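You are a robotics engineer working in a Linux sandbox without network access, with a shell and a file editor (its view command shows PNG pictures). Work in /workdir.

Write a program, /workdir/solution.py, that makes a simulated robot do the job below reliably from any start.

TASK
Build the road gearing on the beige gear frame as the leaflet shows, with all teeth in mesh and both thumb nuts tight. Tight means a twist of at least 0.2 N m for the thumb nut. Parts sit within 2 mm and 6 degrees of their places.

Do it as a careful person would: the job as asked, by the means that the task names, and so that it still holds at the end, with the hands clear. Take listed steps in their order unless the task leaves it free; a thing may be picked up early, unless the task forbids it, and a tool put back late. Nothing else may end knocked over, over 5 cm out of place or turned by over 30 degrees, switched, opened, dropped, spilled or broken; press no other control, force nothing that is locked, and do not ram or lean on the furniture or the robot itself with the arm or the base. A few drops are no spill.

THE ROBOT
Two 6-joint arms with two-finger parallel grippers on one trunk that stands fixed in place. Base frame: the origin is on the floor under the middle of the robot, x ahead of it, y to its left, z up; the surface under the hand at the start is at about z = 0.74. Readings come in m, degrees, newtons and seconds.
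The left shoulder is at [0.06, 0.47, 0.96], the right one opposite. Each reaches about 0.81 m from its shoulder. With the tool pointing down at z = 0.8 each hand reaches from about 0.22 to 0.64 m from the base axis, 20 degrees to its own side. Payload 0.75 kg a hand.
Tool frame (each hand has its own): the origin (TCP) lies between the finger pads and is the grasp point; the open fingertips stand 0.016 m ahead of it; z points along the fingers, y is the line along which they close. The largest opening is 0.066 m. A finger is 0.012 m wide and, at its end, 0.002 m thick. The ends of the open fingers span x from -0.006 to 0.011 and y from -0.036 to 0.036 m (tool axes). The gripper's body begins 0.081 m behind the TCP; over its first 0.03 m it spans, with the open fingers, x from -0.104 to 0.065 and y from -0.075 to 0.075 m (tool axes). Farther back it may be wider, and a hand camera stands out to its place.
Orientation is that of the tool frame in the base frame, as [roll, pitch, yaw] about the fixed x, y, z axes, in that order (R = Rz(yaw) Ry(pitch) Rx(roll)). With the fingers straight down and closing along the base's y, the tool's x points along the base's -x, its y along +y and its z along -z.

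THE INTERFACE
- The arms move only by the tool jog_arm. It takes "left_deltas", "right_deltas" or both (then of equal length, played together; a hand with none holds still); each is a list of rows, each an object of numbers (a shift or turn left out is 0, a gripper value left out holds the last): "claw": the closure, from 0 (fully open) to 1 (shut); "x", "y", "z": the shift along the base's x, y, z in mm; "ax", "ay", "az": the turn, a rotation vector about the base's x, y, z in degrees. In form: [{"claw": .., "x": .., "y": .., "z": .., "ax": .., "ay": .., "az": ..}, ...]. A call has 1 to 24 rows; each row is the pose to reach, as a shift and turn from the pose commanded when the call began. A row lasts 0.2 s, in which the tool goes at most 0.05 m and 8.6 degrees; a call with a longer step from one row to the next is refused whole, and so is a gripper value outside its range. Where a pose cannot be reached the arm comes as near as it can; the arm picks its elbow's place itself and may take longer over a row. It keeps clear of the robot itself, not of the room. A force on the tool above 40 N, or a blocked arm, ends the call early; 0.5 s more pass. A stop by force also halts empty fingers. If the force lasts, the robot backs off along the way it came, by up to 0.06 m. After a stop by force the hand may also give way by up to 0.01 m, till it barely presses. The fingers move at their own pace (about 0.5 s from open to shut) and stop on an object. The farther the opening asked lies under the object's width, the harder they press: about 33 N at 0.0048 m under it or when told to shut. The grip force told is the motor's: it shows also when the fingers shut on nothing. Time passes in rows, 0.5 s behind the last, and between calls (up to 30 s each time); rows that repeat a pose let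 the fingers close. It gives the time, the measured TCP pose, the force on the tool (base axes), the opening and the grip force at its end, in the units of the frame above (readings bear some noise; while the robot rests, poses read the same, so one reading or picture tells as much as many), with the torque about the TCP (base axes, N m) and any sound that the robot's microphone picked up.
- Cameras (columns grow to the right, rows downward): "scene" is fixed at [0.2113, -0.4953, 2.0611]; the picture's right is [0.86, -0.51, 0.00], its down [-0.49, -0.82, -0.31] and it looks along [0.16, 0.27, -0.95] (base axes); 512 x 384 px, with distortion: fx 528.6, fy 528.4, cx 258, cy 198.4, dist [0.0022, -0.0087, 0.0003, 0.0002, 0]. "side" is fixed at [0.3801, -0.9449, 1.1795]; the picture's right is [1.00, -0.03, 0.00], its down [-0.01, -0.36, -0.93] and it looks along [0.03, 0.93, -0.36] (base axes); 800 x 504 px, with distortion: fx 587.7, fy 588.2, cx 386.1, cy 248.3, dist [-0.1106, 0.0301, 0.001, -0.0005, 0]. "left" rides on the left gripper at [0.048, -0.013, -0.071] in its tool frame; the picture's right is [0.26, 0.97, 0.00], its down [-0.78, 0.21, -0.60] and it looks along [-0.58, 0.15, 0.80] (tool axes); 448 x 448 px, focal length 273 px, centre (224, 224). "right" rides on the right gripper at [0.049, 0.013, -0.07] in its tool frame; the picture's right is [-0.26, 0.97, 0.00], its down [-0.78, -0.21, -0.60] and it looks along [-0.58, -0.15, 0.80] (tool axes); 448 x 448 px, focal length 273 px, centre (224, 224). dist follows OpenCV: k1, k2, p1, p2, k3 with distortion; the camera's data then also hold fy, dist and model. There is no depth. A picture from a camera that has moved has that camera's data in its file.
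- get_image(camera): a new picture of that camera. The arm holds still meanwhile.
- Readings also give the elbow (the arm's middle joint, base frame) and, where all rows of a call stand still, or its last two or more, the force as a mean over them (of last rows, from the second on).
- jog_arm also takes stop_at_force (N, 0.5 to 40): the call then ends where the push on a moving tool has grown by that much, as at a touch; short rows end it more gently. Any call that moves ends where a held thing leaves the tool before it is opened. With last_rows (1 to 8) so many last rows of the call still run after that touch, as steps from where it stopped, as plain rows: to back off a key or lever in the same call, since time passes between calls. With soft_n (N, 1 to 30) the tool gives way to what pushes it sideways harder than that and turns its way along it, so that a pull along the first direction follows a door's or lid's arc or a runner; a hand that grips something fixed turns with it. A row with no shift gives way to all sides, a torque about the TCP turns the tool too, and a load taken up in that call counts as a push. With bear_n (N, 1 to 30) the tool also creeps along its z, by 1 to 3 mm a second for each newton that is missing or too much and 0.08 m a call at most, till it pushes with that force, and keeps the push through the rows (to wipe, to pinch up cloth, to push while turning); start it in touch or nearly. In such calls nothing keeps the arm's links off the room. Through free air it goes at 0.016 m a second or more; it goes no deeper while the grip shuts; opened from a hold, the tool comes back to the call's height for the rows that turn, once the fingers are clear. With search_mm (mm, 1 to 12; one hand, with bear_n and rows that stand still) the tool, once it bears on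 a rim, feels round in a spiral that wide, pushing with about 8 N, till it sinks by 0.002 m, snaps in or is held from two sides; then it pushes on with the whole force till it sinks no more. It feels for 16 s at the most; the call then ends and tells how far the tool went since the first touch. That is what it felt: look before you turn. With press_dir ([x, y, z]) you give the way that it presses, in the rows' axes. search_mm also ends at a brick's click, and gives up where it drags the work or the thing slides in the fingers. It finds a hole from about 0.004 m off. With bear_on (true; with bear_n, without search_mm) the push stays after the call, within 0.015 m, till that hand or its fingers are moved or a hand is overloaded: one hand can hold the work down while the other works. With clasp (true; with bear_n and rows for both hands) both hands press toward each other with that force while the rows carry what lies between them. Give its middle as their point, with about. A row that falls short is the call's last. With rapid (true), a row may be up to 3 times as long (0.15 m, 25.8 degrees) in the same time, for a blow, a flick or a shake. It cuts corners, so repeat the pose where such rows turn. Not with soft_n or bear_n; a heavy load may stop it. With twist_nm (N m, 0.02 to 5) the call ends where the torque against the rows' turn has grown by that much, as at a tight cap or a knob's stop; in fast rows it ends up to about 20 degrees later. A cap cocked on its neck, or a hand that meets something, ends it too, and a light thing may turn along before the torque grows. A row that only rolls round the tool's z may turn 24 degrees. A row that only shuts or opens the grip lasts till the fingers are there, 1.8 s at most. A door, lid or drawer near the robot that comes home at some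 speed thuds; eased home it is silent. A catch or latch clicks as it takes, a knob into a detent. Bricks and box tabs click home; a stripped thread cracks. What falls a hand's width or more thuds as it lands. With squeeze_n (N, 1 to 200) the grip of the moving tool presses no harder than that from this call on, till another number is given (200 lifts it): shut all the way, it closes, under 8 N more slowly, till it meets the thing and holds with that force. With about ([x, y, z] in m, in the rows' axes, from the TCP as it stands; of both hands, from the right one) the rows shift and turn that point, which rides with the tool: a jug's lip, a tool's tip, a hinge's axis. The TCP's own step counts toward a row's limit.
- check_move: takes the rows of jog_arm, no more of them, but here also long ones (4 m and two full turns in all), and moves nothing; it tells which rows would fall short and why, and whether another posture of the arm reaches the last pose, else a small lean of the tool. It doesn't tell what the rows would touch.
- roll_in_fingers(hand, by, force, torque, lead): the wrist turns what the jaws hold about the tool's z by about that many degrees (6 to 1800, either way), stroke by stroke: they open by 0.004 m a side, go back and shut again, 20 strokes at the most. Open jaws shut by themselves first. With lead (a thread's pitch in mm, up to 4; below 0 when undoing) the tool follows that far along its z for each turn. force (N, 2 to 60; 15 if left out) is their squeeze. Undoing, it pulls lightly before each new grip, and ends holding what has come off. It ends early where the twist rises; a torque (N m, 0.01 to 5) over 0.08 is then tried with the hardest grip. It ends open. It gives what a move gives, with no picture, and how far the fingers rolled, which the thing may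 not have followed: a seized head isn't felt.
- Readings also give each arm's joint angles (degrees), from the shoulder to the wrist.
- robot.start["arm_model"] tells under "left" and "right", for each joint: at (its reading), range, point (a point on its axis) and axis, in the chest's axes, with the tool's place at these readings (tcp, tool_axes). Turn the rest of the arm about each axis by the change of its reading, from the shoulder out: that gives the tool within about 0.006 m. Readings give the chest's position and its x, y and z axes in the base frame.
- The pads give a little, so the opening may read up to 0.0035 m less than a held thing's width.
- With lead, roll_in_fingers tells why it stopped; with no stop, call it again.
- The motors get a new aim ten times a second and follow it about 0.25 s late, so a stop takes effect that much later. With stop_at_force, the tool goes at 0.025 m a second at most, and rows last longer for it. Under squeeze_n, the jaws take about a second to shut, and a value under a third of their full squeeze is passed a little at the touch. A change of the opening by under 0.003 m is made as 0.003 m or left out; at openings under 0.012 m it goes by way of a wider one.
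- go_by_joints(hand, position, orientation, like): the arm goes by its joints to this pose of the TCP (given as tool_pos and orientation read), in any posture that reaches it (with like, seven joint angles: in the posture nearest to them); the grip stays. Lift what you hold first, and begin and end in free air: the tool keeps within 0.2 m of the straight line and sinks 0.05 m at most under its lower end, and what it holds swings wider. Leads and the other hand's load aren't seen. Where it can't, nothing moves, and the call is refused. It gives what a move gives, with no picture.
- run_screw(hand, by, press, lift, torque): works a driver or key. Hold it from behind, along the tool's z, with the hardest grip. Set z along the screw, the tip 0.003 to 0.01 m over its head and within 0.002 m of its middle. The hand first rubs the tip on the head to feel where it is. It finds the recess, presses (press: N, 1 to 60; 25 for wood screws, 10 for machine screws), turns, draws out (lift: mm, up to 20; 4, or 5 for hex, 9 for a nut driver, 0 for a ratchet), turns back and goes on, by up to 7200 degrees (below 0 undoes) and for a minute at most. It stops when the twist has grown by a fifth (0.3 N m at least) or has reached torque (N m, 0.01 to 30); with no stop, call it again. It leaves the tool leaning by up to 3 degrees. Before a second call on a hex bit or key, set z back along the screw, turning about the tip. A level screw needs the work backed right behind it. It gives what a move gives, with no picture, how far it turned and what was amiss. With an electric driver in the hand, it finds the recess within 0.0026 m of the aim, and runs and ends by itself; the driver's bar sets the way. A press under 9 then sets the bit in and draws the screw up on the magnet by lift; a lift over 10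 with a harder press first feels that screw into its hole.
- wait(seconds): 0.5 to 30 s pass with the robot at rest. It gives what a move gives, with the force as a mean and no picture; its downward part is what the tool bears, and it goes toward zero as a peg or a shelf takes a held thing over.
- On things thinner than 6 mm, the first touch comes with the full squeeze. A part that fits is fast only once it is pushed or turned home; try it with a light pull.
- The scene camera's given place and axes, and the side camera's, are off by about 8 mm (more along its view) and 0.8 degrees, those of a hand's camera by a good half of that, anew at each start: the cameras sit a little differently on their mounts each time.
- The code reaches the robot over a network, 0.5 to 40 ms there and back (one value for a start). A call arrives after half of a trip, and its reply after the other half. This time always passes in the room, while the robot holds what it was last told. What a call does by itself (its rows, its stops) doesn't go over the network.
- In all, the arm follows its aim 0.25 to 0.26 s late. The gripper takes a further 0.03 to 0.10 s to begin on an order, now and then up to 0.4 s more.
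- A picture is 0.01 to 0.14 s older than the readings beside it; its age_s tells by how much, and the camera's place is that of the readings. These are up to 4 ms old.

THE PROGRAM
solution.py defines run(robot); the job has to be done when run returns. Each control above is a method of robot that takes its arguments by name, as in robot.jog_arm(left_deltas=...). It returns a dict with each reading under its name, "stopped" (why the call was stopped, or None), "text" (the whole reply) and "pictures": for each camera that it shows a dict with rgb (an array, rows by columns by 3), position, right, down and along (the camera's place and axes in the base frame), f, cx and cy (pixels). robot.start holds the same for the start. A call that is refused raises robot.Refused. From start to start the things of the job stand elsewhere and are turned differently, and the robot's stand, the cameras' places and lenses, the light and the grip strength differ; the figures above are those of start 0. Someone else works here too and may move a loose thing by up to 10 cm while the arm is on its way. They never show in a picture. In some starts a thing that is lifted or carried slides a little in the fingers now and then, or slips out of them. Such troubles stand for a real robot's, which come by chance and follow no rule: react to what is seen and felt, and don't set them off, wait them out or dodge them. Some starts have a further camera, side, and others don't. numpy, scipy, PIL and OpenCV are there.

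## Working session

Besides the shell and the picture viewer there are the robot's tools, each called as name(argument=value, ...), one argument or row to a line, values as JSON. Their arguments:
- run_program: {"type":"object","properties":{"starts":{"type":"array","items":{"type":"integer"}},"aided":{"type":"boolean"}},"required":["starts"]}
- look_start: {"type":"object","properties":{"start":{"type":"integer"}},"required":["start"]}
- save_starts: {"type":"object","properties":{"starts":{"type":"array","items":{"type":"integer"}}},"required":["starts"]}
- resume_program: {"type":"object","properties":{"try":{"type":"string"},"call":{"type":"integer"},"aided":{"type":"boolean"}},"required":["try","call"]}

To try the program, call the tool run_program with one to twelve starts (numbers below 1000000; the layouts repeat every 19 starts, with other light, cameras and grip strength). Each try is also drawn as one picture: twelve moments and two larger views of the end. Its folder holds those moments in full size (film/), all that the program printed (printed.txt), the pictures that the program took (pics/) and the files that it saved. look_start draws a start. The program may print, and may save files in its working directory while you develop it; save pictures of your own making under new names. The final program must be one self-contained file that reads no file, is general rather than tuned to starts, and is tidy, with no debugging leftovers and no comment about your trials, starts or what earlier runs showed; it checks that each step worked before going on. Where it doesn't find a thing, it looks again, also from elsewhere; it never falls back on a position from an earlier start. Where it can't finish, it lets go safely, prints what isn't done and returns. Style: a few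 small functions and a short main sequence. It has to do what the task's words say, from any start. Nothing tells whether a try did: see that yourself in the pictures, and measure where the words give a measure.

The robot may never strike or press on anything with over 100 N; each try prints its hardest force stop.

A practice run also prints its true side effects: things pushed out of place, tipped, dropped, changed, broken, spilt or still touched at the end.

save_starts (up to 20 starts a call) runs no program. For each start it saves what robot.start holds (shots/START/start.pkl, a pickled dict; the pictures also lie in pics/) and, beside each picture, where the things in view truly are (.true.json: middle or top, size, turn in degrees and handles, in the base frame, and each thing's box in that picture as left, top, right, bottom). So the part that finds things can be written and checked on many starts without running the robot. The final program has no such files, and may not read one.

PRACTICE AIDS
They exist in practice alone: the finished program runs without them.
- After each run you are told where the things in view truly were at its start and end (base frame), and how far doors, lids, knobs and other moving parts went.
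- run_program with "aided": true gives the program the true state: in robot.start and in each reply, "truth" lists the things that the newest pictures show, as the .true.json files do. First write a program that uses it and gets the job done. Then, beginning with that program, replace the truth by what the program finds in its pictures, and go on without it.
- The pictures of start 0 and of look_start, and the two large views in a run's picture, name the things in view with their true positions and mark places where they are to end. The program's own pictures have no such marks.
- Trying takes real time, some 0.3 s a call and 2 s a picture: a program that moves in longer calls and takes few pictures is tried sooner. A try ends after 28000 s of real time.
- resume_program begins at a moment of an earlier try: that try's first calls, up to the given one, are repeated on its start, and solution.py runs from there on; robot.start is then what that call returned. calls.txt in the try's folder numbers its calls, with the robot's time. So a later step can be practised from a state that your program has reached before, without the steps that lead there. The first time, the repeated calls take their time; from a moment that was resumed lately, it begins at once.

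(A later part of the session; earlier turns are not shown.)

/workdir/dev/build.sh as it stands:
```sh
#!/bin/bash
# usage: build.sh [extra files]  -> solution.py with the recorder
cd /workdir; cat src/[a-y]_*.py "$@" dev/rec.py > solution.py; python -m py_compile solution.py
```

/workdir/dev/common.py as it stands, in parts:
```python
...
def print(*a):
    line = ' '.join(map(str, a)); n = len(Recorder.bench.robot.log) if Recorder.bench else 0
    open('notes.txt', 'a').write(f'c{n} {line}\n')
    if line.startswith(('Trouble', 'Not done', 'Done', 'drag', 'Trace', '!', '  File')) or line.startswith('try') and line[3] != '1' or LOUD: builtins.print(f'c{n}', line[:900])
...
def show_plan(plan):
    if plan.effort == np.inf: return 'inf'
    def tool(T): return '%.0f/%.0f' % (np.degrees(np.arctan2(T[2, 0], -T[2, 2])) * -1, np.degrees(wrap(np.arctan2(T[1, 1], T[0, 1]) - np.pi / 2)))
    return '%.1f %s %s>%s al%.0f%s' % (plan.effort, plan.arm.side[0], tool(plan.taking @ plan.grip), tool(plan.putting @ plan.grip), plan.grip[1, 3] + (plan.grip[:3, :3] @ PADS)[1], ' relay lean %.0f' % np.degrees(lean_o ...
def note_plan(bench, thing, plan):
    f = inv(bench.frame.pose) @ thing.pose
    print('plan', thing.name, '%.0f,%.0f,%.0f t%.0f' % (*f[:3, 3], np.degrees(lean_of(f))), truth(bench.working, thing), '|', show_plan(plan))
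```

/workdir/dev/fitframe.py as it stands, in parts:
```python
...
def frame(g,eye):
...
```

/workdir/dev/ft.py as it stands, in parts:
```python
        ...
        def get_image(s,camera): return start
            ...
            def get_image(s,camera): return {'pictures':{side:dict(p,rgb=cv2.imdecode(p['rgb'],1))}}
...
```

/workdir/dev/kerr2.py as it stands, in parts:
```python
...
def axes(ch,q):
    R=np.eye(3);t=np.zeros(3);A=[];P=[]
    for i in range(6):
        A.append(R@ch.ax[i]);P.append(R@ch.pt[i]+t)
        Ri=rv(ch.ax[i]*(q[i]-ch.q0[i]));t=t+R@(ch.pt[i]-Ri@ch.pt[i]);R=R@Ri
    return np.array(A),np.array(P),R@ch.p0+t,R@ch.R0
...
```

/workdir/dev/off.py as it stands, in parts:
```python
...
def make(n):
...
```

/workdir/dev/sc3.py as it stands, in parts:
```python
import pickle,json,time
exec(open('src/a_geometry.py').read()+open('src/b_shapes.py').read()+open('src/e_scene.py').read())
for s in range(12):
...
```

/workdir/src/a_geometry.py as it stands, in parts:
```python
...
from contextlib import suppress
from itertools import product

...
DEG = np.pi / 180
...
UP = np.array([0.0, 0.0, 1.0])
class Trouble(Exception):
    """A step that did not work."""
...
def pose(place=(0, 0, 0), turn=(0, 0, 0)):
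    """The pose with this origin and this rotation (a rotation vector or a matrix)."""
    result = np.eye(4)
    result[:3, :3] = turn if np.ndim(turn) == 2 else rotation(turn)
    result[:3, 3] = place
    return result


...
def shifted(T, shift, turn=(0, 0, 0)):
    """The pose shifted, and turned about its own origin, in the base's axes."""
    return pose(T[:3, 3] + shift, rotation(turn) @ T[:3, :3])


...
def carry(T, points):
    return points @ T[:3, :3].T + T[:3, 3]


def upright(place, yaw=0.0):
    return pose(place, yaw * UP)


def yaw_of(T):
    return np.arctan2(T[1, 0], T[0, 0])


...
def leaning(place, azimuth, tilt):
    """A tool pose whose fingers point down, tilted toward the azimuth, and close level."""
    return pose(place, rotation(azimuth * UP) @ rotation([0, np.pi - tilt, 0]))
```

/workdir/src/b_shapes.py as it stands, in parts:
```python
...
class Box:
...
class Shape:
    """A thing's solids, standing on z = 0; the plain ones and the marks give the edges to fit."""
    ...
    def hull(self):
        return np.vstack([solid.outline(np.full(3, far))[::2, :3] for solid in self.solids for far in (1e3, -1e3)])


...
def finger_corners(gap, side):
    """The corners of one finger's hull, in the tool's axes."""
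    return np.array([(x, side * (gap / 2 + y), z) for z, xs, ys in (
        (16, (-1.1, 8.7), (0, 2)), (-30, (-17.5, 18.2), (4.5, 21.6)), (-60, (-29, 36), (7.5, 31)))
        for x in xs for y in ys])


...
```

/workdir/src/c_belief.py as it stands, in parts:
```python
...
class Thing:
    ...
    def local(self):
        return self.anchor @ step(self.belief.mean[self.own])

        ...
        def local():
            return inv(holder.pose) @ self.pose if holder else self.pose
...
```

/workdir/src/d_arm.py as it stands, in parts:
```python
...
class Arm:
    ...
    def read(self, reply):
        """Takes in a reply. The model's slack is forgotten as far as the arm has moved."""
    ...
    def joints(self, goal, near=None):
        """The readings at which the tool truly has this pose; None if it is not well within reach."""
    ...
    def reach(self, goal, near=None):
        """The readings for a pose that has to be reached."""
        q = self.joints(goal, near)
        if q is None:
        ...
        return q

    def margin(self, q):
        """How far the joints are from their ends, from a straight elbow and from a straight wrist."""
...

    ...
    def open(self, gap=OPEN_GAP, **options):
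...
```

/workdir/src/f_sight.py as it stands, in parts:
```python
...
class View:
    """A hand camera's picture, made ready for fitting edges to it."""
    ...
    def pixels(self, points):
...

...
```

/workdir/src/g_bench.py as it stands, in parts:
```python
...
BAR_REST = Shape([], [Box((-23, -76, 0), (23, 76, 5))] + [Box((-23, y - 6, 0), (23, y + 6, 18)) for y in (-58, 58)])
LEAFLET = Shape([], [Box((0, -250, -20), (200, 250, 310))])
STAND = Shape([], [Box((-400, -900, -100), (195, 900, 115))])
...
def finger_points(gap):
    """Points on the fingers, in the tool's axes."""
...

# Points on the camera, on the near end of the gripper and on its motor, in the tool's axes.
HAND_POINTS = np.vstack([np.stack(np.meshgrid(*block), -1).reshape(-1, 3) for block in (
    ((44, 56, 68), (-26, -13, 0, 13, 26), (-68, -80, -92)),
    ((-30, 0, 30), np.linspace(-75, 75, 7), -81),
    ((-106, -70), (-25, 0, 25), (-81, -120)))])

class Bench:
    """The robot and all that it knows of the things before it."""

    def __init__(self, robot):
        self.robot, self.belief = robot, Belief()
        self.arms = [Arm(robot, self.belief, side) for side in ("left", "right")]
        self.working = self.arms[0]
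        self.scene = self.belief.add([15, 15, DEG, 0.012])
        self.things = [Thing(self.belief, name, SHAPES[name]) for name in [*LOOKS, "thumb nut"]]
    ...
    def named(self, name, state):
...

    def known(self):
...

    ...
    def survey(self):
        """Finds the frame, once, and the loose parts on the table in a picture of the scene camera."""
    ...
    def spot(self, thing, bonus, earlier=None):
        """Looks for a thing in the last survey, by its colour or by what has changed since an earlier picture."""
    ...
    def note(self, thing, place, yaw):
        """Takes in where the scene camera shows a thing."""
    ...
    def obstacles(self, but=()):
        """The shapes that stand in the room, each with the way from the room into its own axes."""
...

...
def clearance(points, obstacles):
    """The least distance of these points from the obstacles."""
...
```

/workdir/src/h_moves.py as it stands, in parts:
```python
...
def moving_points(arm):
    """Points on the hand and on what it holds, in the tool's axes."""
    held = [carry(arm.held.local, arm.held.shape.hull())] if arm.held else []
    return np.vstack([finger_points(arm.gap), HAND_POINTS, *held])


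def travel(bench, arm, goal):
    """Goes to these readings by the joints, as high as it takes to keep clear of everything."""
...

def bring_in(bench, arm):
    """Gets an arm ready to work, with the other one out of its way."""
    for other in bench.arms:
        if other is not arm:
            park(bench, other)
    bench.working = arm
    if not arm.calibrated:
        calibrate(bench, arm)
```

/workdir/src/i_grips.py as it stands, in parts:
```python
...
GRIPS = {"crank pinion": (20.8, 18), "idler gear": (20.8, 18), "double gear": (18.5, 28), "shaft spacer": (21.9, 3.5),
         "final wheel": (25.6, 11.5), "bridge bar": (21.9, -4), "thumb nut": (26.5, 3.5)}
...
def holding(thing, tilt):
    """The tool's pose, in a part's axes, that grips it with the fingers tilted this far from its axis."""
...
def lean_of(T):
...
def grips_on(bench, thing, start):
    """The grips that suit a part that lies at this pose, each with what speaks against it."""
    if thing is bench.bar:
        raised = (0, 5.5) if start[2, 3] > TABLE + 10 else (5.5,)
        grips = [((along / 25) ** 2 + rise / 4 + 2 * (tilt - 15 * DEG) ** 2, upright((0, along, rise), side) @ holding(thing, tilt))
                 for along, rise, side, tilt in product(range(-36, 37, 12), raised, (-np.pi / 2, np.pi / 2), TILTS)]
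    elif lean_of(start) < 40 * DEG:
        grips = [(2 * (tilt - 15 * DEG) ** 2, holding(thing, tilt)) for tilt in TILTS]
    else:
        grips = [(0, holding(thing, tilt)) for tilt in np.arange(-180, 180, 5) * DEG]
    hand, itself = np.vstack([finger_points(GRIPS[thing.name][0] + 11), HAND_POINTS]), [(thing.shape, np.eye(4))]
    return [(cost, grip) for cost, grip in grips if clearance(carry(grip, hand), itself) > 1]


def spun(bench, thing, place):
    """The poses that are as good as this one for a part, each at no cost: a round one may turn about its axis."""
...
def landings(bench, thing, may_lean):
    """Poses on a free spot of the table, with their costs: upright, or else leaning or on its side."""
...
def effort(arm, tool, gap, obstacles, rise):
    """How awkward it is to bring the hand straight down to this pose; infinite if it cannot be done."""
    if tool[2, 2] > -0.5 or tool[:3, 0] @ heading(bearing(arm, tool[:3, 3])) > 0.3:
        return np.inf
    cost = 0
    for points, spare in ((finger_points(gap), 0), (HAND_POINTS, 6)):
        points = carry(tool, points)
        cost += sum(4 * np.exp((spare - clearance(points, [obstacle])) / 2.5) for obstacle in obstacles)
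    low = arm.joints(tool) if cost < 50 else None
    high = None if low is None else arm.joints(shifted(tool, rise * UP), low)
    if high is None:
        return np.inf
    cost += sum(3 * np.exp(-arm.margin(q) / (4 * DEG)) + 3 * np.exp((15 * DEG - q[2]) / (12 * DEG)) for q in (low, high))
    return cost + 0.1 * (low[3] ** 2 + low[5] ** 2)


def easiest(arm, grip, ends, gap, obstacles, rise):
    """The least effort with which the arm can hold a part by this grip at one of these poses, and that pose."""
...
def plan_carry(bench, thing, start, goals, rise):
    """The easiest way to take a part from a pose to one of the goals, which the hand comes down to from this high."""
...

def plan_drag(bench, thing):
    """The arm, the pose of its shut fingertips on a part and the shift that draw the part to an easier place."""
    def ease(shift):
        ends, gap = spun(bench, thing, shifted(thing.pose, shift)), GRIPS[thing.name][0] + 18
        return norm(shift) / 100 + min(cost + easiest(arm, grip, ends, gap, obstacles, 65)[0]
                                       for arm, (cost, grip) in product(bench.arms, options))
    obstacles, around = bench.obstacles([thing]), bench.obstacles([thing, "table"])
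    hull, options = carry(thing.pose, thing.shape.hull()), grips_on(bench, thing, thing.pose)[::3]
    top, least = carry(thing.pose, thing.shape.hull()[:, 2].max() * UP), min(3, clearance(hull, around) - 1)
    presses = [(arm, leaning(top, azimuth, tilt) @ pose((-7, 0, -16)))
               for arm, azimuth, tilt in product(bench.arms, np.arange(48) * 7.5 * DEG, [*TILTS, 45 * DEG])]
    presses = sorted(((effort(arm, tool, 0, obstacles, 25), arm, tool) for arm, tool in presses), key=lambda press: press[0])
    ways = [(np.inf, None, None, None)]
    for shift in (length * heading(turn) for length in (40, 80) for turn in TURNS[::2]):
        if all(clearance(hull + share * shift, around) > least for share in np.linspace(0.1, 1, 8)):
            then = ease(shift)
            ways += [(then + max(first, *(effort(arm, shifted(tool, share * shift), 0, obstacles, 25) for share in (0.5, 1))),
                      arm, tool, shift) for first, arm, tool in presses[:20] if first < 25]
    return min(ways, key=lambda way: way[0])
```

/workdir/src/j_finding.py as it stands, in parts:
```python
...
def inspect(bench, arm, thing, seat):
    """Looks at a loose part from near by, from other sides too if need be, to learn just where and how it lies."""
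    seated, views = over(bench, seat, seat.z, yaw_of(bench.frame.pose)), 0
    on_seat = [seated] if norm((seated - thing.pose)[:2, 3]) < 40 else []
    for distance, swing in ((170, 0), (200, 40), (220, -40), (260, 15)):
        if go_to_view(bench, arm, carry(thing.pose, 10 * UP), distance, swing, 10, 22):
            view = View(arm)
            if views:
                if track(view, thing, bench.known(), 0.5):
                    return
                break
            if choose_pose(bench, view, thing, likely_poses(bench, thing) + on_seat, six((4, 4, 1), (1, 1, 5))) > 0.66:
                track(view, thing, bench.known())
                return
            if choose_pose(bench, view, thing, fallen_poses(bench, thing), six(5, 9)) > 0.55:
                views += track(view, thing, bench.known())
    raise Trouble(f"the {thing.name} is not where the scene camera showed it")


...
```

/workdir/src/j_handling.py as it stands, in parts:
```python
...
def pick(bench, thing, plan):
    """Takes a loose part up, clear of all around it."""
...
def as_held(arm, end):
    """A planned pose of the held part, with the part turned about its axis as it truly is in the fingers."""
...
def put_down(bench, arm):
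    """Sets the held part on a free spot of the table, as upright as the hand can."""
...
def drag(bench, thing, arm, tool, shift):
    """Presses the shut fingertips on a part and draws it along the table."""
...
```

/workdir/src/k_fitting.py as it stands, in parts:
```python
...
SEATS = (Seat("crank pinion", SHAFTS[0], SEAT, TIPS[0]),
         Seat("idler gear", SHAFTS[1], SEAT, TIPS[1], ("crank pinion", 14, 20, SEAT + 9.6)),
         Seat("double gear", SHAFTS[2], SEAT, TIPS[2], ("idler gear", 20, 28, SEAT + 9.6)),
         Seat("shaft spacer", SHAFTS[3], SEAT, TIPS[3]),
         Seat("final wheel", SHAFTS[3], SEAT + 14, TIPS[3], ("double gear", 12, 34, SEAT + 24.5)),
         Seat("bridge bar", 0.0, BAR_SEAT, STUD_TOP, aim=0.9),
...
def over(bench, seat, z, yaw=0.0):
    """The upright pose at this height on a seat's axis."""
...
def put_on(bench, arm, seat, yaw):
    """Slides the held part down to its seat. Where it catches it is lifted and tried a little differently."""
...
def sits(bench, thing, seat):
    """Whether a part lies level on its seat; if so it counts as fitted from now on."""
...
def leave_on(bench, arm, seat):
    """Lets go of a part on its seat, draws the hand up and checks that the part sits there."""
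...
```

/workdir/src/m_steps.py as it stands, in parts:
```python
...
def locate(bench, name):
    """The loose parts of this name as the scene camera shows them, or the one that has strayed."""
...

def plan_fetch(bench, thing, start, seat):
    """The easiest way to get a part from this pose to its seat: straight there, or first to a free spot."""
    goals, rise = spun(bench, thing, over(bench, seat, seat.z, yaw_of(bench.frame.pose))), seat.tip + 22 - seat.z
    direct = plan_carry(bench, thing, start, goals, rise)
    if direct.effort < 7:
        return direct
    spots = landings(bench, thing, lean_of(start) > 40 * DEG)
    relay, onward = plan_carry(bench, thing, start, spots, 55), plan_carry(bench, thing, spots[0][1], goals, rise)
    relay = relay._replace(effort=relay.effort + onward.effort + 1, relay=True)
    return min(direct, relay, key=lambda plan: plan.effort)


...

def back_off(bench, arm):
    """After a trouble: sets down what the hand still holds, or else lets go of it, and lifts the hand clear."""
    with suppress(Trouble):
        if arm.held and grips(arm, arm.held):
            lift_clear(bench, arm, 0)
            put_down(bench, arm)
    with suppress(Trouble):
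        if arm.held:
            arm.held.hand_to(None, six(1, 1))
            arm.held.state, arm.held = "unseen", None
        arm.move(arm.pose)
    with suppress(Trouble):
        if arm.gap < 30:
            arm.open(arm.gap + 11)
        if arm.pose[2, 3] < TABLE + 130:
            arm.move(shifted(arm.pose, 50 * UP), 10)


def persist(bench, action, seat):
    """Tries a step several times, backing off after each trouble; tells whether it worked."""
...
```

```bash
cd /workdir && cat > dev/off12.py <<'E'
import sys; sys.argv=sys.argv[:1]
exec(open('/workdir/dev/off.py').read().split("if __name__")[0])
b,sc=make(12); nut=max(b.named('thumb nut','lying'),key=lambda t:t.pose[0,3]); arm=b.arms[0]
names=[t.name for t in b.known() if t is not nut]+list(b.fixtures); obs=b.obstacles([nut])
top=carry(nut.pose,12.9*UP)
print(plan_drag(b,nut)[::3])
for what in ('press','grip'):
  for tilt in (30,34,38,42,46,50):
    out=''
    for az in range(-70,10,10):
        tool=leaning(top,az*DEG,tilt*DEG)@pose((-7,0,-16)) if what=='press' else upright(nut.pose[:3,3],az*DEG)@holding(nut,tilt*DEG)
        q=arm.joints(tool); 
        if q is None: continue
        c=[(clearance(carry(tool,p),[o]),n,k) for o,n in zip(obs,names) for k,p in (('f',finger_points(0 if what=='press' else 44)),('c',HAND_POINTS[:45]),('b',HAND_POINTS[45:])) if not(n=='table' and k=='f')]
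        m=min(c); out+=f' {az}: m{np.degrees(arm.margin(q)):.1f} J2 {np.degrees(q[1]):.0f} e{np.degrees(q[2]):.0f} {m[0]:.0f}{m[2]}{m[1][:2]} |'
    print(what,tilt,out)
E
python dev/off12.py
```

```text
(np.float64(17.93751552691252), array([ 0., 80.,  0.]))
press 30 
press 34 
press 38  -40: m1.5 J2 68 e40 -2cfr | -30: m1.9 J2 67 e41 -0cfr | -20: m0.6 J2 68 e39 -0cfr |
press 42  -50: m2.2 J2 67 e44 3bfr | -40: m4.1 J2 65 e48 -2cfr | -30: m4.5 J2 64 e49 -2cfr | -20: m3.4 J2 66 e46 -1cfr | -10: m0.4 J2 69 e40 1cfr |
press 46  -60: m0.2 J2 69 e42 1cfr | -50: m4.0 J2 65 e50 1cfr | -40: m5.9 J2 63 e54 -0cfr | -30: m6.2 J2 63 e54 -2cfr | -20: m5.1 J2 64 e52 -1cfr | -10: m2.4 J2 67 e46 -0cfr |
press 50  -60: m1.5 J2 67 e47 0cfr | -50: m5.1 J2 64 e54 0cfr | -40: m4.6 J2 62 e58 -2cfr | -30: m1.8 J2 62 e59 -1cfr | -20: m6.2 J2 63 e57 -1cfr | -10: m3.6 J2 65 e51 -1cfr |
grip 30 
grip 34 
grip 38  -40: m0.3 J2 69 e40 -1cfr | -30: m0.7 J2 68 e41 0cfr |
grip 42  -50: m0.9 J2 68 e43 0cfr | -40: m2.9 J2 66 e47 -2cfr | -30: m3.3 J2 66 e48 -2cfr | -20: m2.1 J2 67 e45 -1cfr |
grip 46  -50: m2.7 J2 66 e49 -0ffr | -40: m4.5 J2 64 e52 -1cfr | -30: m4.9 J2 64 e53 -2cfr | -20: m3.8 J2 65 e51 -1cfr | -10: m1.0 J2 68 e45 0cfr |
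grip 50  -60: m0.1 J2 69 e45 -3ffr | -50: m3.7 J2 65 e53 -3ffr | -40: m4.5 J2 64 e57 -3ffr | -30: m1.6 J2 63 e58 -2ffr | -20: m4.8 J2 64 e55 -1cfr | -10: m2.1 J2 67 e50 -1cfr |
```

```bash
cd /workdir && cat > dev/x14.py <<'E'
def run(robot):
    bench = Bench(robot); left, right = bench.arms; bench.survey()
    for k, (az, claw) in enumerate(((0, 66), (-60, 0))):
        travel(bench, left, left.reach(leaning((380, 130, 900), az * DEG, 0)))
        left.open(claw)
        target = carry(left.pose, np.array([10, 0, -75]))
        tool = leaning(target, 90 * DEG, 75 * DEG); toward = np.array([-np.sin(0.45), -0.1, np.cos(0.45)])
        tool = tool @ pose(-right.lens.local[:3, 3] - 260 * toward)
        travel(bench, right, right.reach(tool))
        p = robot.get_image(camera='right')['pictures']['right']
        v = View(right); im = cv2.resize(p['rgb'], None, fx=2, fy=2, interpolation=cv2.INTER_CUBIC)
        for q in v.pixels(carry(inv(right.lens.pose) @ left.pose, np.vstack([HAND_POINTS, finger_corners(claw, 1), finger_corners(claw, -1)]))): cv2.circle(im, tuple(np.int32(2 * q).tolist()), 2, (255, 0, 0), -1)
        cv2.imwrite(f'hand{k}.png', im[::-1, ::-1, ::-1])
E
dev/build.sh dev/common.py dev/x14.py
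```

```text
(no output)
```

run_program(
  starts=[12],
  aided=true,
)

```text
start 12: the program ran to its end; ended at 19 s after 12 calls; force stops 0; side effects: none; picture: runs/031_start12/film.png
truly, at the start (base frame, m): crank pinion middle [0.408, 0.189, 0.759], turned -51.0 degrees; idler gear middle [0.543, 0.282, 0.759], turned -119.0 degrees; double gear middle [0.439, 0.28, 0.759], turned 3.0 degrees; shaft spacer middle [0.563, -0.19, 0.747], turned 153.0 degrees; final wheel middle [0.381, -0.212, 0.752], turned -119.0 degrees; bridge bar middle [0.359, 0.026, 0.762], turned -118.0 degrees; thumb nut middle [0.307, 0.27, 0.747], turned -174.0 degrees; thumb nut middle [0.66, 0.088, 0.747], turned 146.0 degrees; bar rest middle [0.359, 0.026, 0.749], turned -118.0 degrees; spindle rest middle [0.576, 0.575, 0.753], turned -90.0 degrees; cylinder oiler middle [0.696, 0.56, 0.759], turned -90.0 degrees
truly, at the end (base frame, m): crank pinion middle [0.408, 0.189, 0.759], turned -51.0 degrees; idler gear middle [0.543, 0.282, 0.759], turned -119.0 degrees; double gear middle [0.439, 0.28, 0.759], turned 3.0 degrees; shaft spacer middle [0.563, -0.19, 0.747], turned 153.0 degrees; final wheel middle [0.381, -0.212, 0.752], turned -119.0 degrees; bridge bar middle [0.359, 0.026, 0.762], turned -118.0 degrees; thumb nut middle [0.307, 0.27, 0.747], turned -174.0 degrees; thumb nut middle [0.66, 0.088, 0.747], turned 146.0 degrees; bar rest middle [0.359, 0.026, 0.749], turned -118.0 degrees
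```

```bash
cd /workdir && python -c "
import cv2,numpy as np
cv2.imwrite('v/a.png',np.hstack([cv2.imread(f'runs/031_start12/hand{k}.png')[200:800,200:800] for k in (0,1)]))"
```

```text
(no output)
```

View /workdir/v/a.png

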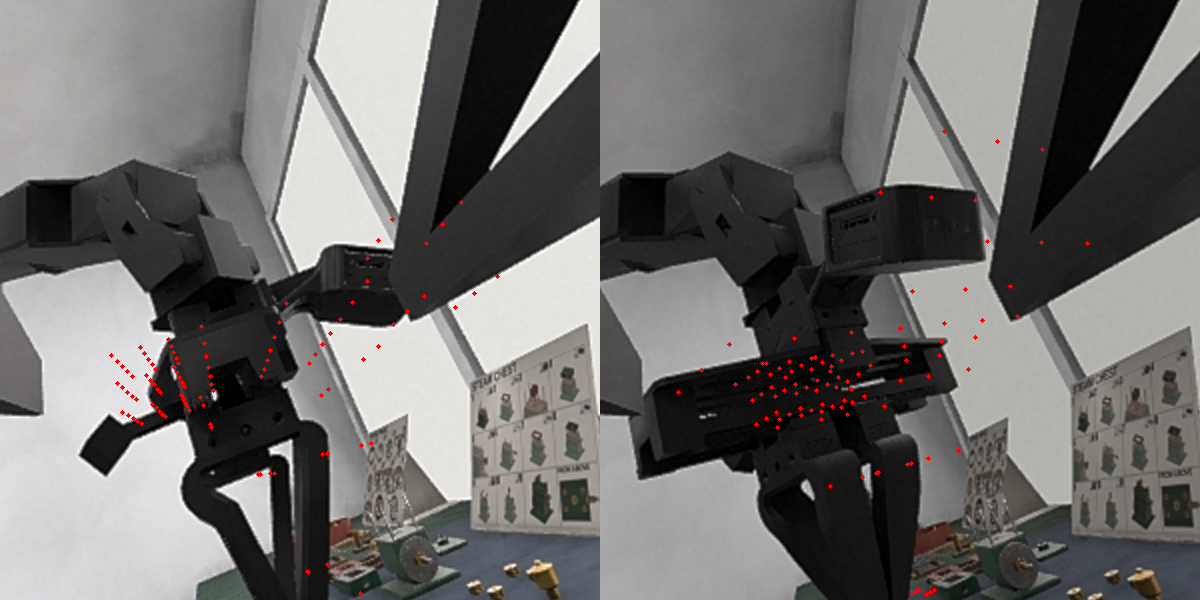

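```bash
cd /workdir && python - <<'E'
def sub(f,a,b):
    s=open(f).read(); assert s.count(a)>=1,(f,a); open(f,'w').write(s.replace(a,b,1))
f='src/g_bench.py'
s=open(f).read()
a=s.index('# Points on the camera'); b=s.index('class Bench')
s=s[:a]+'''def lattice(*ticks):
    return np.stack(np.meshgrid(*ticks), -1).reshape(-1, 3)


def hand_points(arm):
    """Points on the near end of the gripper, on its motor and on the camera, in the tool's axes."""
    return np.vstack([lattice((-30, 0, 30), np.linspace(-75, 75, 16), -81), lattice((-106, -70), (-25, 0, 25), (-81, -120)),
                      carry(arm.mount, lattice((-12, 0, 12), (-12, 0, 12), (1, -22)))])


'''+s[b:]
s=s.replace('''LEAFLET =''','''GEARING = Shape([], [Box((-45, -126, 0), (45, 101, 53)), Box((-14, -95, 0), (14, 95, 92))])
LEAFLET =''')
open(f,'w').write(s)
sub('src/h_moves.py','finger_points(arm.gap), HAND_POINTS','finger_points(arm.gap), hand_points(arm)')
f='src/i_grips.py'
sub(f,'(HAND_POINTS, 6)','(hand_points(arm), 6)')
sub(f,'''    hand, itself = np.vstack([finger_points(GRIPS[thing.name][0] + 11), HAND_POINTS]), [(thing.shape, np.eye(4))]
    return [(cost, grip) for cost, grip in grips if clearance(carry(grip, hand), itself) > 1]''','''    hands = np.vstack([finger_points(GRIPS[thing.name][0] + 11), *map(hand_points, bench.arms)])
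    return [(cost, grip) for cost, grip in grips if clearance(carry(grip, hands), [(thing.shape, np.eye(4))]) > 1]''')
sub(f,'''    def ease(shift):
        ends, gap = spun(bench, thing, shifted(thing.pose, shift)), GRIPS[thing.name][0] + 18
        return norm(shift) / 100 + min(cost + easiest(arm, grip, ends, gap, obstacles, 65)[0]
                                       for arm, (cost, grip) in product(bench.arms, options))
''','')
sub(f,'''    hull, options = carry(thing.pose, thing.shape.hull()), grips_on(bench, thing, thing.pose)[::3]
''','''    hull = carry(thing.pose, thing.shape.hull())
''')
sub(f,'then = ease(shift)','then = norm(shift) / 100 + taking_effort(bench, thing, shifted(thing.pose, shift), obstacles)')
sub(f,'def plan_drag','''def taking_effort(bench, thing, start, obstacles):
    """Roughly how awkward it is to grip a part at this pose among these obstacles."""
    ends, grips = spun(bench, thing, start), grips_on(bench, thing, start)
    return min(cost + easiest(arm, grip, ends, GRIPS[thing.name][0] + 18, obstacles, 65)[0]
               for arm, (cost, grip) in product(bench.arms, grips[::-1][::len(grips) // 20 + 1]))


def plan_drag''')

f='src/m_steps.py'
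s=open(f).read()
a=s.index('def plan_fetch'); b=s.index('def back_off')
s=s[:a]+'''def plan_relay(bench, thing, start):
    """The easiest way to get a part from this pose to a free spot."""
    return plan_carry(bench, thing, start, landings(bench, thing, lean_of(start) > 40 * DEG), 55)._replace(relay=True)


def plan_fetch(bench, thing, start, seat):
    """The easiest way to get a part from this pose to its seat: straight there, or first to a free spot."""
    goals, rise = spun(bench, thing, over(bench, seat, seat.z, yaw_of(bench.frame.pose))), seat.tip + 22 - seat.z
    direct = plan_carry(bench, thing, start, goals, rise)
    if direct.effort < 7:
        return direct
    relay = plan_relay(bench, thing, start)
    onward = plan_carry(bench, thing, landings(bench, thing, False)[0][1], goals, rise)
    return min(direct, relay._replace(effort=relay.effort + onward.effort + 1), key=lambda plan: plan.effort)


def nearest_arm(bench, thing):
    return min(bench.arms, key=lambda arm: norm((thing.pose - arm.shoulder)[:3, 3]))


def fetch(bench, thing, planner):
    """Picks a part up for its seat and gives the plan; one that lies badly is only drawn clear, moved or turned over."""
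    plan = planner(bench, thing, thing.pose)
    note_plan(bench, thing, plan)
    if plan.effort > 14:
        cost, arm, tool, shift = plan_drag(bench, thing)
        if cost + 3 < plan.effort and planner(bench, thing, shifted(thing.pose, shift)).effort + 5 < plan.effort:
            print("drag", '%.1f' % cost, shift)
            return drag(bench, thing, arm, tool, shift)
    if plan.effort > 35:
        raise Trouble(f"no hand can take the {thing.name} as it lies")
    pick(bench, thing, plan)
    return put_down(bench, plan.arm) if plan.relay else plan


def clear_the_way(bench, seat):
    """Brings forward the parts that would be out of reach behind the finished gearing."""
    for _ in range(4):
        locate(bench, seat.name)
        gearing = [(GEARING, inv(bench.frame.pose))]
        barred = [thing for thing in bench.known()
                  if thing.state == "lying" and thing.name != seat.name and thing.pose[0, 3] > bench.frame.pose[0, 3]
                  and taking_effort(bench, thing, thing.pose, bench.obstacles([thing]) + gearing) > 12]
        if not barred:
            return
        inspect(bench, nearest_arm(bench, barred[0]), barred[0], seat)
        fetch(bench, barred[0], plan_relay)


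def mount(bench, seat):
    """Finds the part for a seat and puts it on."""
    planner = partial(plan_fetch, seat=seat)
    for _ in range(5):
        rough, thing = min(((planner(bench, thing, thing.pose), thing) for thing in locate(bench, seat.name)),
                           key=lambda pair: pair[0].effort)
        inspect(bench, rough.arm or nearest_arm(bench, thing), thing, seat)
        if sits(bench, thing, seat):
            return
        plan = fetch(bench, thing, planner)
        if plan:
            put_on(bench, plan.arm, seat, yaw_of(as_held(plan.arm, plan.putting)))
            leave_on(bench, plan.arm, seat)
            note('left', plan.arm, thing, over(bench, seat, seat.z))
            return
    raise Trouble(f"the {seat.name} does not come to lie so that it can be put on")


'''+s[b:]
open(f,'w').write(s)
sub('src/a_geometry.py','from itertools','from functools import partial\nfrom itertools')
sub('src/j_finding.py','''    seated, views =''','''    bring_in(bench, arm)
    seated, views =''')
for f in ('src/z_main.py','dev/x12.py'):
    sub(f,'    steps = ','    persist(bench, clear_the_way, SEATS[0])\n    steps = ')
E
cat > dev/off12.py <<'E'
import sys; sys.argv=sys.argv[:1]
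exec(open('/workdir/dev/off.py').read().split("if __name__")[0])
for n in range(19):
  b,sc=make(n); gearing=[(GEARING, inv(b.frame.pose))]
  for t in b.known():
    if t.state=='lying' and t.pose[0,3]>b.frame.pose[0,3]:
        e=taking_effort(b,t,t.pose,b.obstacles([t])+gearing)
        if e>4: print(n,t.name,t.pose[:2,3],'%.1f'%e)
        if e>12:
            print(show_plan(plan_relay(b,t,t.pose))); c,arm,tool,shift=plan_drag(b,t); print(c,shift,np.degrees(lean_of(tool)),np.degrees(yaw_of(tool)),'then',taking_effort(b,t,shifted(t.pose,shift),b.obstacles([t])+gearing))
E
python dev/off12.py
```

```text
Traceback (most recent call last):
  File "/workdir/dev/off12.py", line 4, in <module>
    b,sc=make(n); gearing=[(GEARING, inv(b.frame.pose))]
         ~~~~^^^
  File "<string>", line 16, in make
  File "<string>", line 16, in <lambda>
TypeError: 'NoneType' object is not subscriptable
```

```bash
cd /workdir; ls; wc -l src/*.py; cat dev/build.sh; cat src/a_*.py src/b_*.py src/c_*.py
```

```text
__pycache__
dev
pics
runs
shots
solution.py
src
src_029
start0
v
   92 src/a_geometry.py
  157 src/b_shapes.py
   90 src/c_belief.py
  177 src/d_arm.py
   89 src/e_scene.py
  178 src/f_sight.py
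  120 src/g_bench.py
  105 src/h_moves.py
  113 src/i_grips.py
   73 src/j_finding.py
  119 src/j_handling.py
   87 src/k_fitting.py
   71 src/l_nuts.py
  115 src/m_steps.py
   13 src/z_main.py
 1599 total
#!/bin/bash
# usage: build.sh [extra files]  -> solution.py with the recorder
cd /workdir; cat src/[a-y]_*.py "$@" dev/rec.py > solution.py; python -m py_compile solution.py
"""Builds the road gearing: four gears and a spacer on the shafts, the bridge bar, two thumb nuts.

The scene camera tells roughly where things lie. The hand cameras fit the known outlines of the
parts to their pictures, and one Kalman filter turns these fits into the poses of the parts and
the errors of the arms. Lengths are in mm and angles in radians; poses are 4 x 4 matrices.
"""
from collections import namedtuple
from contextlib import suppress
from functools import partial
from itertools import product

import cv2
import numpy as np
from numpy.linalg import inv, norm
from scipy.spatial.transform import Rotation

DEG = np.pi / 180
TABLE = 740.0
UP = np.array([0.0, 0.0, 1.0])


class Trouble(Exception):
    """A step that did not work."""


# ---------------------------------------------------------------- geometry

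def rotation(vector):
    return cv2.Rodrigues(np.asarray(vector, float))[0]


def pose(place=(0, 0, 0), turn=(0, 0, 0)):
    """The pose with this origin and this rotation (a rotation vector or a matrix)."""
    result = np.eye(4)
    result[:3, :3] = turn if np.ndim(turn) == 2 else rotation(turn)
    result[:3, 3] = place
    return result


def step(six):
    return pose(six[:3], six[3:])


def as_six(T):
    """Shift and rotation vector of a pose: the inverse of step."""
    sine = np.array([T[2, 1] - T[1, 2], T[0, 2] - T[2, 0], T[1, 0] - T[0, 1]]) / 2
    small = norm(sine) < 1e-3 and np.trace(T[:3, :3]) > 0
    return np.r_[T[:3, 3], sine if small else cv2.Rodrigues(T[:3, :3].copy())[0].ravel()]


def difference(goal, now):
    """Shift and turn, in the base's axes, that lead from one pose to the other."""
    return as_six(pose(goal[:3, 3] - now[:3, 3], goal[:3, :3] @ now[:3, :3].T))


def shifted(T, shift, turn=(0, 0, 0)):
    """The pose shifted, and turned about its own origin, in the base's axes."""
    return pose(T[:3, 3] + shift, rotation(turn) @ T[:3, :3])


def straight(start, goal, shift, turn):
    """Poses on the straight way to the goal, at most this shift and this turn apart."""
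    change = difference(goal, start)
    count = int(max(norm(change[:3]) / shift, norm(change[3:]) / turn)) + 1
    return [shifted(start, share * change[:3], share * change[3:]) for share in np.arange(1, count) / count] + [goal]


def carry(T, points):
    return points @ T[:3, :3].T + T[:3, 3]


def upright(place, yaw=0.0):
    return pose(place, yaw * UP)


def yaw_of(T):
    return np.arctan2(T[1, 0], T[0, 0])


def wrap(angle, period=2 * np.pi):
    return (angle + period / 2) % period - period / 2


def heading(angle):
    return np.stack([np.cos(angle), np.sin(angle), np.zeros_like(angle)], -1)


def leaning(place, azimuth, tilt):
    """A tool pose whose fingers point down, tilted toward the azimuth, and close level."""
    return pose(place, rotation(azimuth * UP) @ rotation([0, np.pi - tilt, 0]))


# ---------------------------------------------------------------- shapes
# An edge is a row of six numbers: a point on it and its direction there.

def arc(centre, radius, z, angles):
    return np.c_[np.r_[centre, z] + radius * heading(angles), heading(angles + np.pi / 2)]


def ring(centre, radius, z, count):
    return arc(centre, radius, z, np.arange(count) * 2 * np.pi / count)


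def line(start, end, spacing):
    span = np.subtract(end, start)
    count = max(1, round(norm(span) / spacing))
    points = start + np.outer(np.arange(count) + 0.5, span) / count
    return np.c_[points, np.tile(span / norm(span), (count, 1))]


def teeth(count, bottom, top):
    """Flanks, roots and tips of a gear of module 2.5, with a tooth on its x axis."""
    pitch = 1.25 * count
    tooth = [arc((0, 0), pitch - 3.05, top, np.array([np.pi / count]))]
    for side in (1, -1):
        tooth.append(line((pitch - 1, side * 2.0, top), (pitch + 2.3, side * 0.75, top), 1.7))
        tooth.append(line((pitch + 2.45, side * 0.65, bottom), (pitch + 2.45, side * 0.65, top), 10))
    tooth = np.vstack(tooth).reshape(-1, 3)
    return np.vstack([(tooth @ rotation(2 * np.pi * k / count * UP).T).reshape(-1, 6) for k in range(count)])


class Cylinder:
    def __init__(self, radius, bottom, top, centre=(0, 0), spacing=3.0):
        self.radius, self.bottom, self.top = radius, bottom, top
        self.centre, self.spacing = np.array(centre, float), spacing

    def outline(self, eye):
        """The two rims and the two sides that bound it as seen from the eye."""
        away = eye[:2] - self.centre
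        toward = np.arctan2(away[1], away[0])
        spread = np.arccos(min(1, self.radius / norm(away)))
        count = round(2 * np.pi * self.radius / self.spacing)
        near, far = (self.top, self.bottom) if eye[2] > self.bottom else (self.bottom, self.top)
        edges = [ring(self.centre, self.radius, near, count),
                 arc(self.centre, self.radius, far, toward + np.linspace(-1, 1, count // 3))]
        for angle in (toward + spread, toward - spread):
            foot = np.r_[self.centre, 0] + self.radius * heading(angle)
            edges.append(line(foot + self.bottom * UP, foot + self.top * UP, self.spacing))
        return np.vstack(edges)

    def distance(self, points):
        side = norm(points[..., :2] - self.centre, axis=-1) - self.radius
        return solid_distance(np.stack([side, np.maximum(self.bottom - points[..., 2], points[..., 2] - self.top)]))

    def hides(self, points, rays):
        enter, leave = slab(points[:, 2], rays[:, 2], self.bottom, self.top)
        offset, flat = points[:, :2] - self.centre, rays[:, :2]
        nearest = np.clip(-(offset * flat).sum(1) / (flat ** 2).sum(1), enter, leave)
        return (enter < leave) & (norm(offset + nearest[:, None] * flat, axis=1) < self.radius - 0.25)


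class Box:
    def __init__(self, low, high, spacing=8.0):
        self.low, self.high, self.spacing = np.array(low, float), np.array(high, float), spacing

    def outline(self, eye):
        """Each side's lower edge if it faces the eye, else its upper one, short of the corners."""
        edges = []
        for across, along in ((0, 1), (1, 0)):
            for bound, sign in ((self.low, -1), (self.high, 1)):
                start, end = self.low.copy(), self.high.copy()
                start[across] = end[across] = bound[across]
                start[2] = end[2] = self.low[2] if sign * (eye - bound)[across] > 0 else self.high[2]
                start[along] += 5
                end[along] -= 5
                edges.append(line(start, end, min(self.spacing, norm(end - start) / 4)))
        return np.vstack(edges)

    def distance(self, points):
        return solid_distance(np.moveaxis(np.maximum(self.low - points, points - self.high), -1, 0))

    def hides(self, points, rays):
        enter, leave = slab(points, rays, self.low, self.high)
        return enter.max(1) < leave.min(1)


def slab(start, ray, low, high):
    """The part of a ray, from 0 to 1, that lies between two planes."""
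    first, second = (low + 0.25 - start) / (ray + 1e-9), (high - 0.25 - start) / (ray + 1e-9)
    return np.maximum(np.minimum(first, second), 0), np.minimum(np.maximum(first, second), 1)


def solid_distance(beyond):
    """Signed distance to a solid, from how far a point lies beyond each pair of its faces."""
    return norm(np.maximum(beyond, 0), axis=0) + np.minimum(beyond.max(0), 0)


class Shape:
    """A thing's solids, standing on z = 0; the plain ones and the marks give the edges to fit."""

    def __init__(self, plain=(), rough=(), marks=(), below=(), period=0.0):
        self.plain, self.solids, self.period = list(plain), [*plain, *rough], period
        self.marks, self.below = list(marks), list(below)

    def edges(self, eye):
        return np.vstack([solid.outline(eye) for solid in self.plain] + self.marks + self.below * int(eye[2] < 0))

    def hull(self):
        return np.vstack([solid.outline(np.full(3, far))[::2, :3] for solid in self.solids for far in (1e3, -1e3)])


def gear(rims, hub, height, marks=()):
    """A gear with rims of (teeth, bottom, top) and a hub of this radius and height above them."""
    return Shape([Cylinder(hub, rims[-1][2], height)],
                 [Cylinder(1.25 * count + 2.5, bottom, top) for count, bottom, top in rims],
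                 [ring((0, 0), 5.2, height, 16), *(teeth(*rim) for rim in rims), *marks],
                 [ring((0, 0), 5.2, 0, 16), teeth(rims[0][0], rims[0][2], 0)],
                 2 * np.pi / np.gcd.reduce([rim[0] for rim in rims]))


SHAFTS = (80.75, 37.75, -22.75, -80.75)
PLATE, SEAT, SHOULDER, PIN_TOP, STUD_TOP = 25.9, 28.0, 66.0, 73.9, 88.9
TIPS = (STUD_TOP, PIN_TOP, PIN_TOP, STUD_TOP)
SHAPES = {
    "frame": Shape([Box((-54.3, -136.4, 20.5), (54.3, 112.7, PLATE))]
                   + [Cylinder(4.9, SEAT, SHOULDER, (0, y), 4) for y in SHAFTS]
                   + [Cylinder(2.92, SHOULDER, tip, (0, y), 4) for y, tip in zip(SHAFTS, TIPS)],
                   [Box((-54, -155, 0), (54, 131, 8)), Box((-54, -136, 0), (54, 112, 2))],
                   [ring((0, y), 7.9, PLATE + 0.7, 12) for y in SHAFTS]
                   + [line((-48, y, 3), (48, y, 3), 10) for y in (-155.1, 131.2)]),
    "crank pinion": gear([(14, 0, 9.6)], 10.4, 37.8),
    "idler gear": gear([(20, 0, 9.6)], 10.4, 37.8),
    "double gear": gear([(28, 0, 9.6), (12, 9.6, 24.5)], 9.25, 37.8),
    "shaft spacer": Shape([Cylinder(10.95, 0, 13.7, spacing=1.5)], marks=[ring((0, 0), 5.15, 13.7, 22)]),
    "final wheel": gear([(34, 0, 9.4)], 12.8, 23.6, [ring((0, 0), 33.4, 9.4, 40)]),
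    "bridge bar": Shape([Box((-10.95, -92.75, 0), (10.95, 92.75, 7.9), 6)],
                        marks=[ring((0, y), 3.5, 7.9, 12) for y in SHAFTS]),
    "thumb nut": Shape([Cylinder(13.27, 3.8, 12.9, spacing=2)], [Cylinder(7, 0, 4)], [ring((0, 0), 3.0, 12.9, 12)],
                       [ring((0, 0), 3.0, 0, 12), ring((0, 0), 7, 0, 22)]),
}


def finger_corners(gap, side):
    """The corners of one finger's hull, in the tool's axes."""
    return np.array([(x, side * (gap / 2 + y), z) for z, xs, ys in (
        (16, (-1.1, 8.7), (0, 2)), (-30, (-17.5, 18.2), (4.5, 21.6)), (-60, (-29, 36), (7.5, 31)))
        for x in xs for y in ys])


def finger_shape(gap):
    """The edges of the fingers and of their windows that the hand's camera sees, in the tool's axes."""
    marks = []
    for side in (1, -1):
        corner = finger_corners(gap, side)
        apex, *ends = [(x, side * (gap / 2 + y), z) for x, y, z in ((2.6, 1.8, -2.2), (-7.2, 4.5, -30), (8.3, 4.5, -30))]
        marks += [line(corner[a], corner[b], 2) for a, b in ((3, 7), (0, 4), (0, 2))] + [line(apex, end, 2) for end in ends]
    return Shape(marks=marks)


# ---------------------------------------------------------------- what is known

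class Belief:
    """A Kalman filter over the errors of the arms and cameras and the poses of the things."""

    def __init__(self):
        self.mean, self.spread = np.zeros(0), np.zeros((0, 0))

    def add(self, sigmas):
        """Makes room for more unknowns and returns their indices."""
        slots = len(self.mean) + np.arange(len(sigmas))
        self.mean = np.r_[self.mean, np.zeros(len(sigmas))]
        self.spread = np.pad(self.spread, (0, len(sigmas)))
        self.loosen(slots, sigmas)
        return slots

    def loosen(self, slots, sigmas, about=None):
        """Adds noise to these unknowns; for a pose's six it may be given in the axes of another pose."""
        mixture = np.diag(sigmas)
        if about is not None:
            turn = about[:3, :3]
            mixture = np.block([[turn, np.cross(about[:3, 3], turn.T).T], [0 * turn, turn]]) @ mixture
        self.spread[np.ix_(slots, slots)] += mixture @ mixture.T

    def slope(self, measure, slots):
        """How the pose that measure() gives changes, in its own axes, with these unknowns."""
        back, result = inv(measure()), np.zeros((6, len(self.mean)))
        for slot in slots:
            self.mean[slot] += 1e-5
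            result[:, slot] = as_six(back @ measure()) / 1e-5
            self.mean[slot] -= 1e-5
        return result

    def rewrite(self, slots, rows, sigmas):
        """Makes these unknowns' errors the given mixtures of all errors, plus new noise."""
        change = np.eye(len(self.mean))
        change[slots] = rows
        self.spread = change @ self.spread @ change.T
        self.loosen(slots, sigmas)

    def update(self, measure, slots, fitted, weight, pull):
        """Takes in a fit whose cost, for a small step s from the fitted pose, is s'Ws - 2 s'pull."""
        before = self.mean.copy()
        for _ in range(3):
            slope = self.slope(measure, slots)
            miss = as_six(inv(fitted) @ measure()) + slope @ (before - self.mean)
            gain = self.spread @ slope.T @ inv(np.eye(6) + weight @ slope @ self.spread @ slope.T)
            self.mean = before + gain @ (pull - weight @ miss)
        self.spread = self.spread - gain @ weight @ slope @ self.spread
        self.spread = (self.spread + self.spread.T) / 2


class Thing:
    """A shape with an uncertain pose: in the room, in a hand or on another thing."""

    def __init__(self, belief, name, shape, holder=None):
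        self.belief, self.name, self.shape, self.holder = belief, name, shape, holder
        self.own, self.anchor, self.state = belief.add(np.zeros(6)), np.eye(4), "unseen"

    @property
    def slots(self):
        return np.r_[self.own, self.holder.slots] if self.holder else self.own

    @property
    def local(self):
        return self.anchor @ step(self.belief.mean[self.own])

    @property
    def pose(self):
        return self.holder.pose @ self.local if self.holder else self.local

    def set(self, local, sigmas, holder=None, slope=0.0):
        """Gives it a new pose in the room or on a holder; slope ties the pose's error to the others."""
        self.anchor, self.holder = local, holder
        self.belief.mean[self.own] = 0
        self.belief.rewrite(self.own, slope, sigmas)

    def hand_to(self, holder, sigmas):
        """Passes it, where it is, to a holder or (with None) to the room."""
        def local():
            return inv(holder.pose) @ self.pose if holder else self.pose
        slots = np.r_[self.slots, holder.slots] if holder else self.slots
        self.set(local(), sigmas, holder, self.belief.slope(local, np.unique(slots)))


def six(shift, turn):
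    """Six sigmas from shifts (mm) and turns (degrees), each one number or three."""
    return np.r_[np.broadcast_to(shift, 3), np.broadcast_to(turn, 3) * DEG]
```

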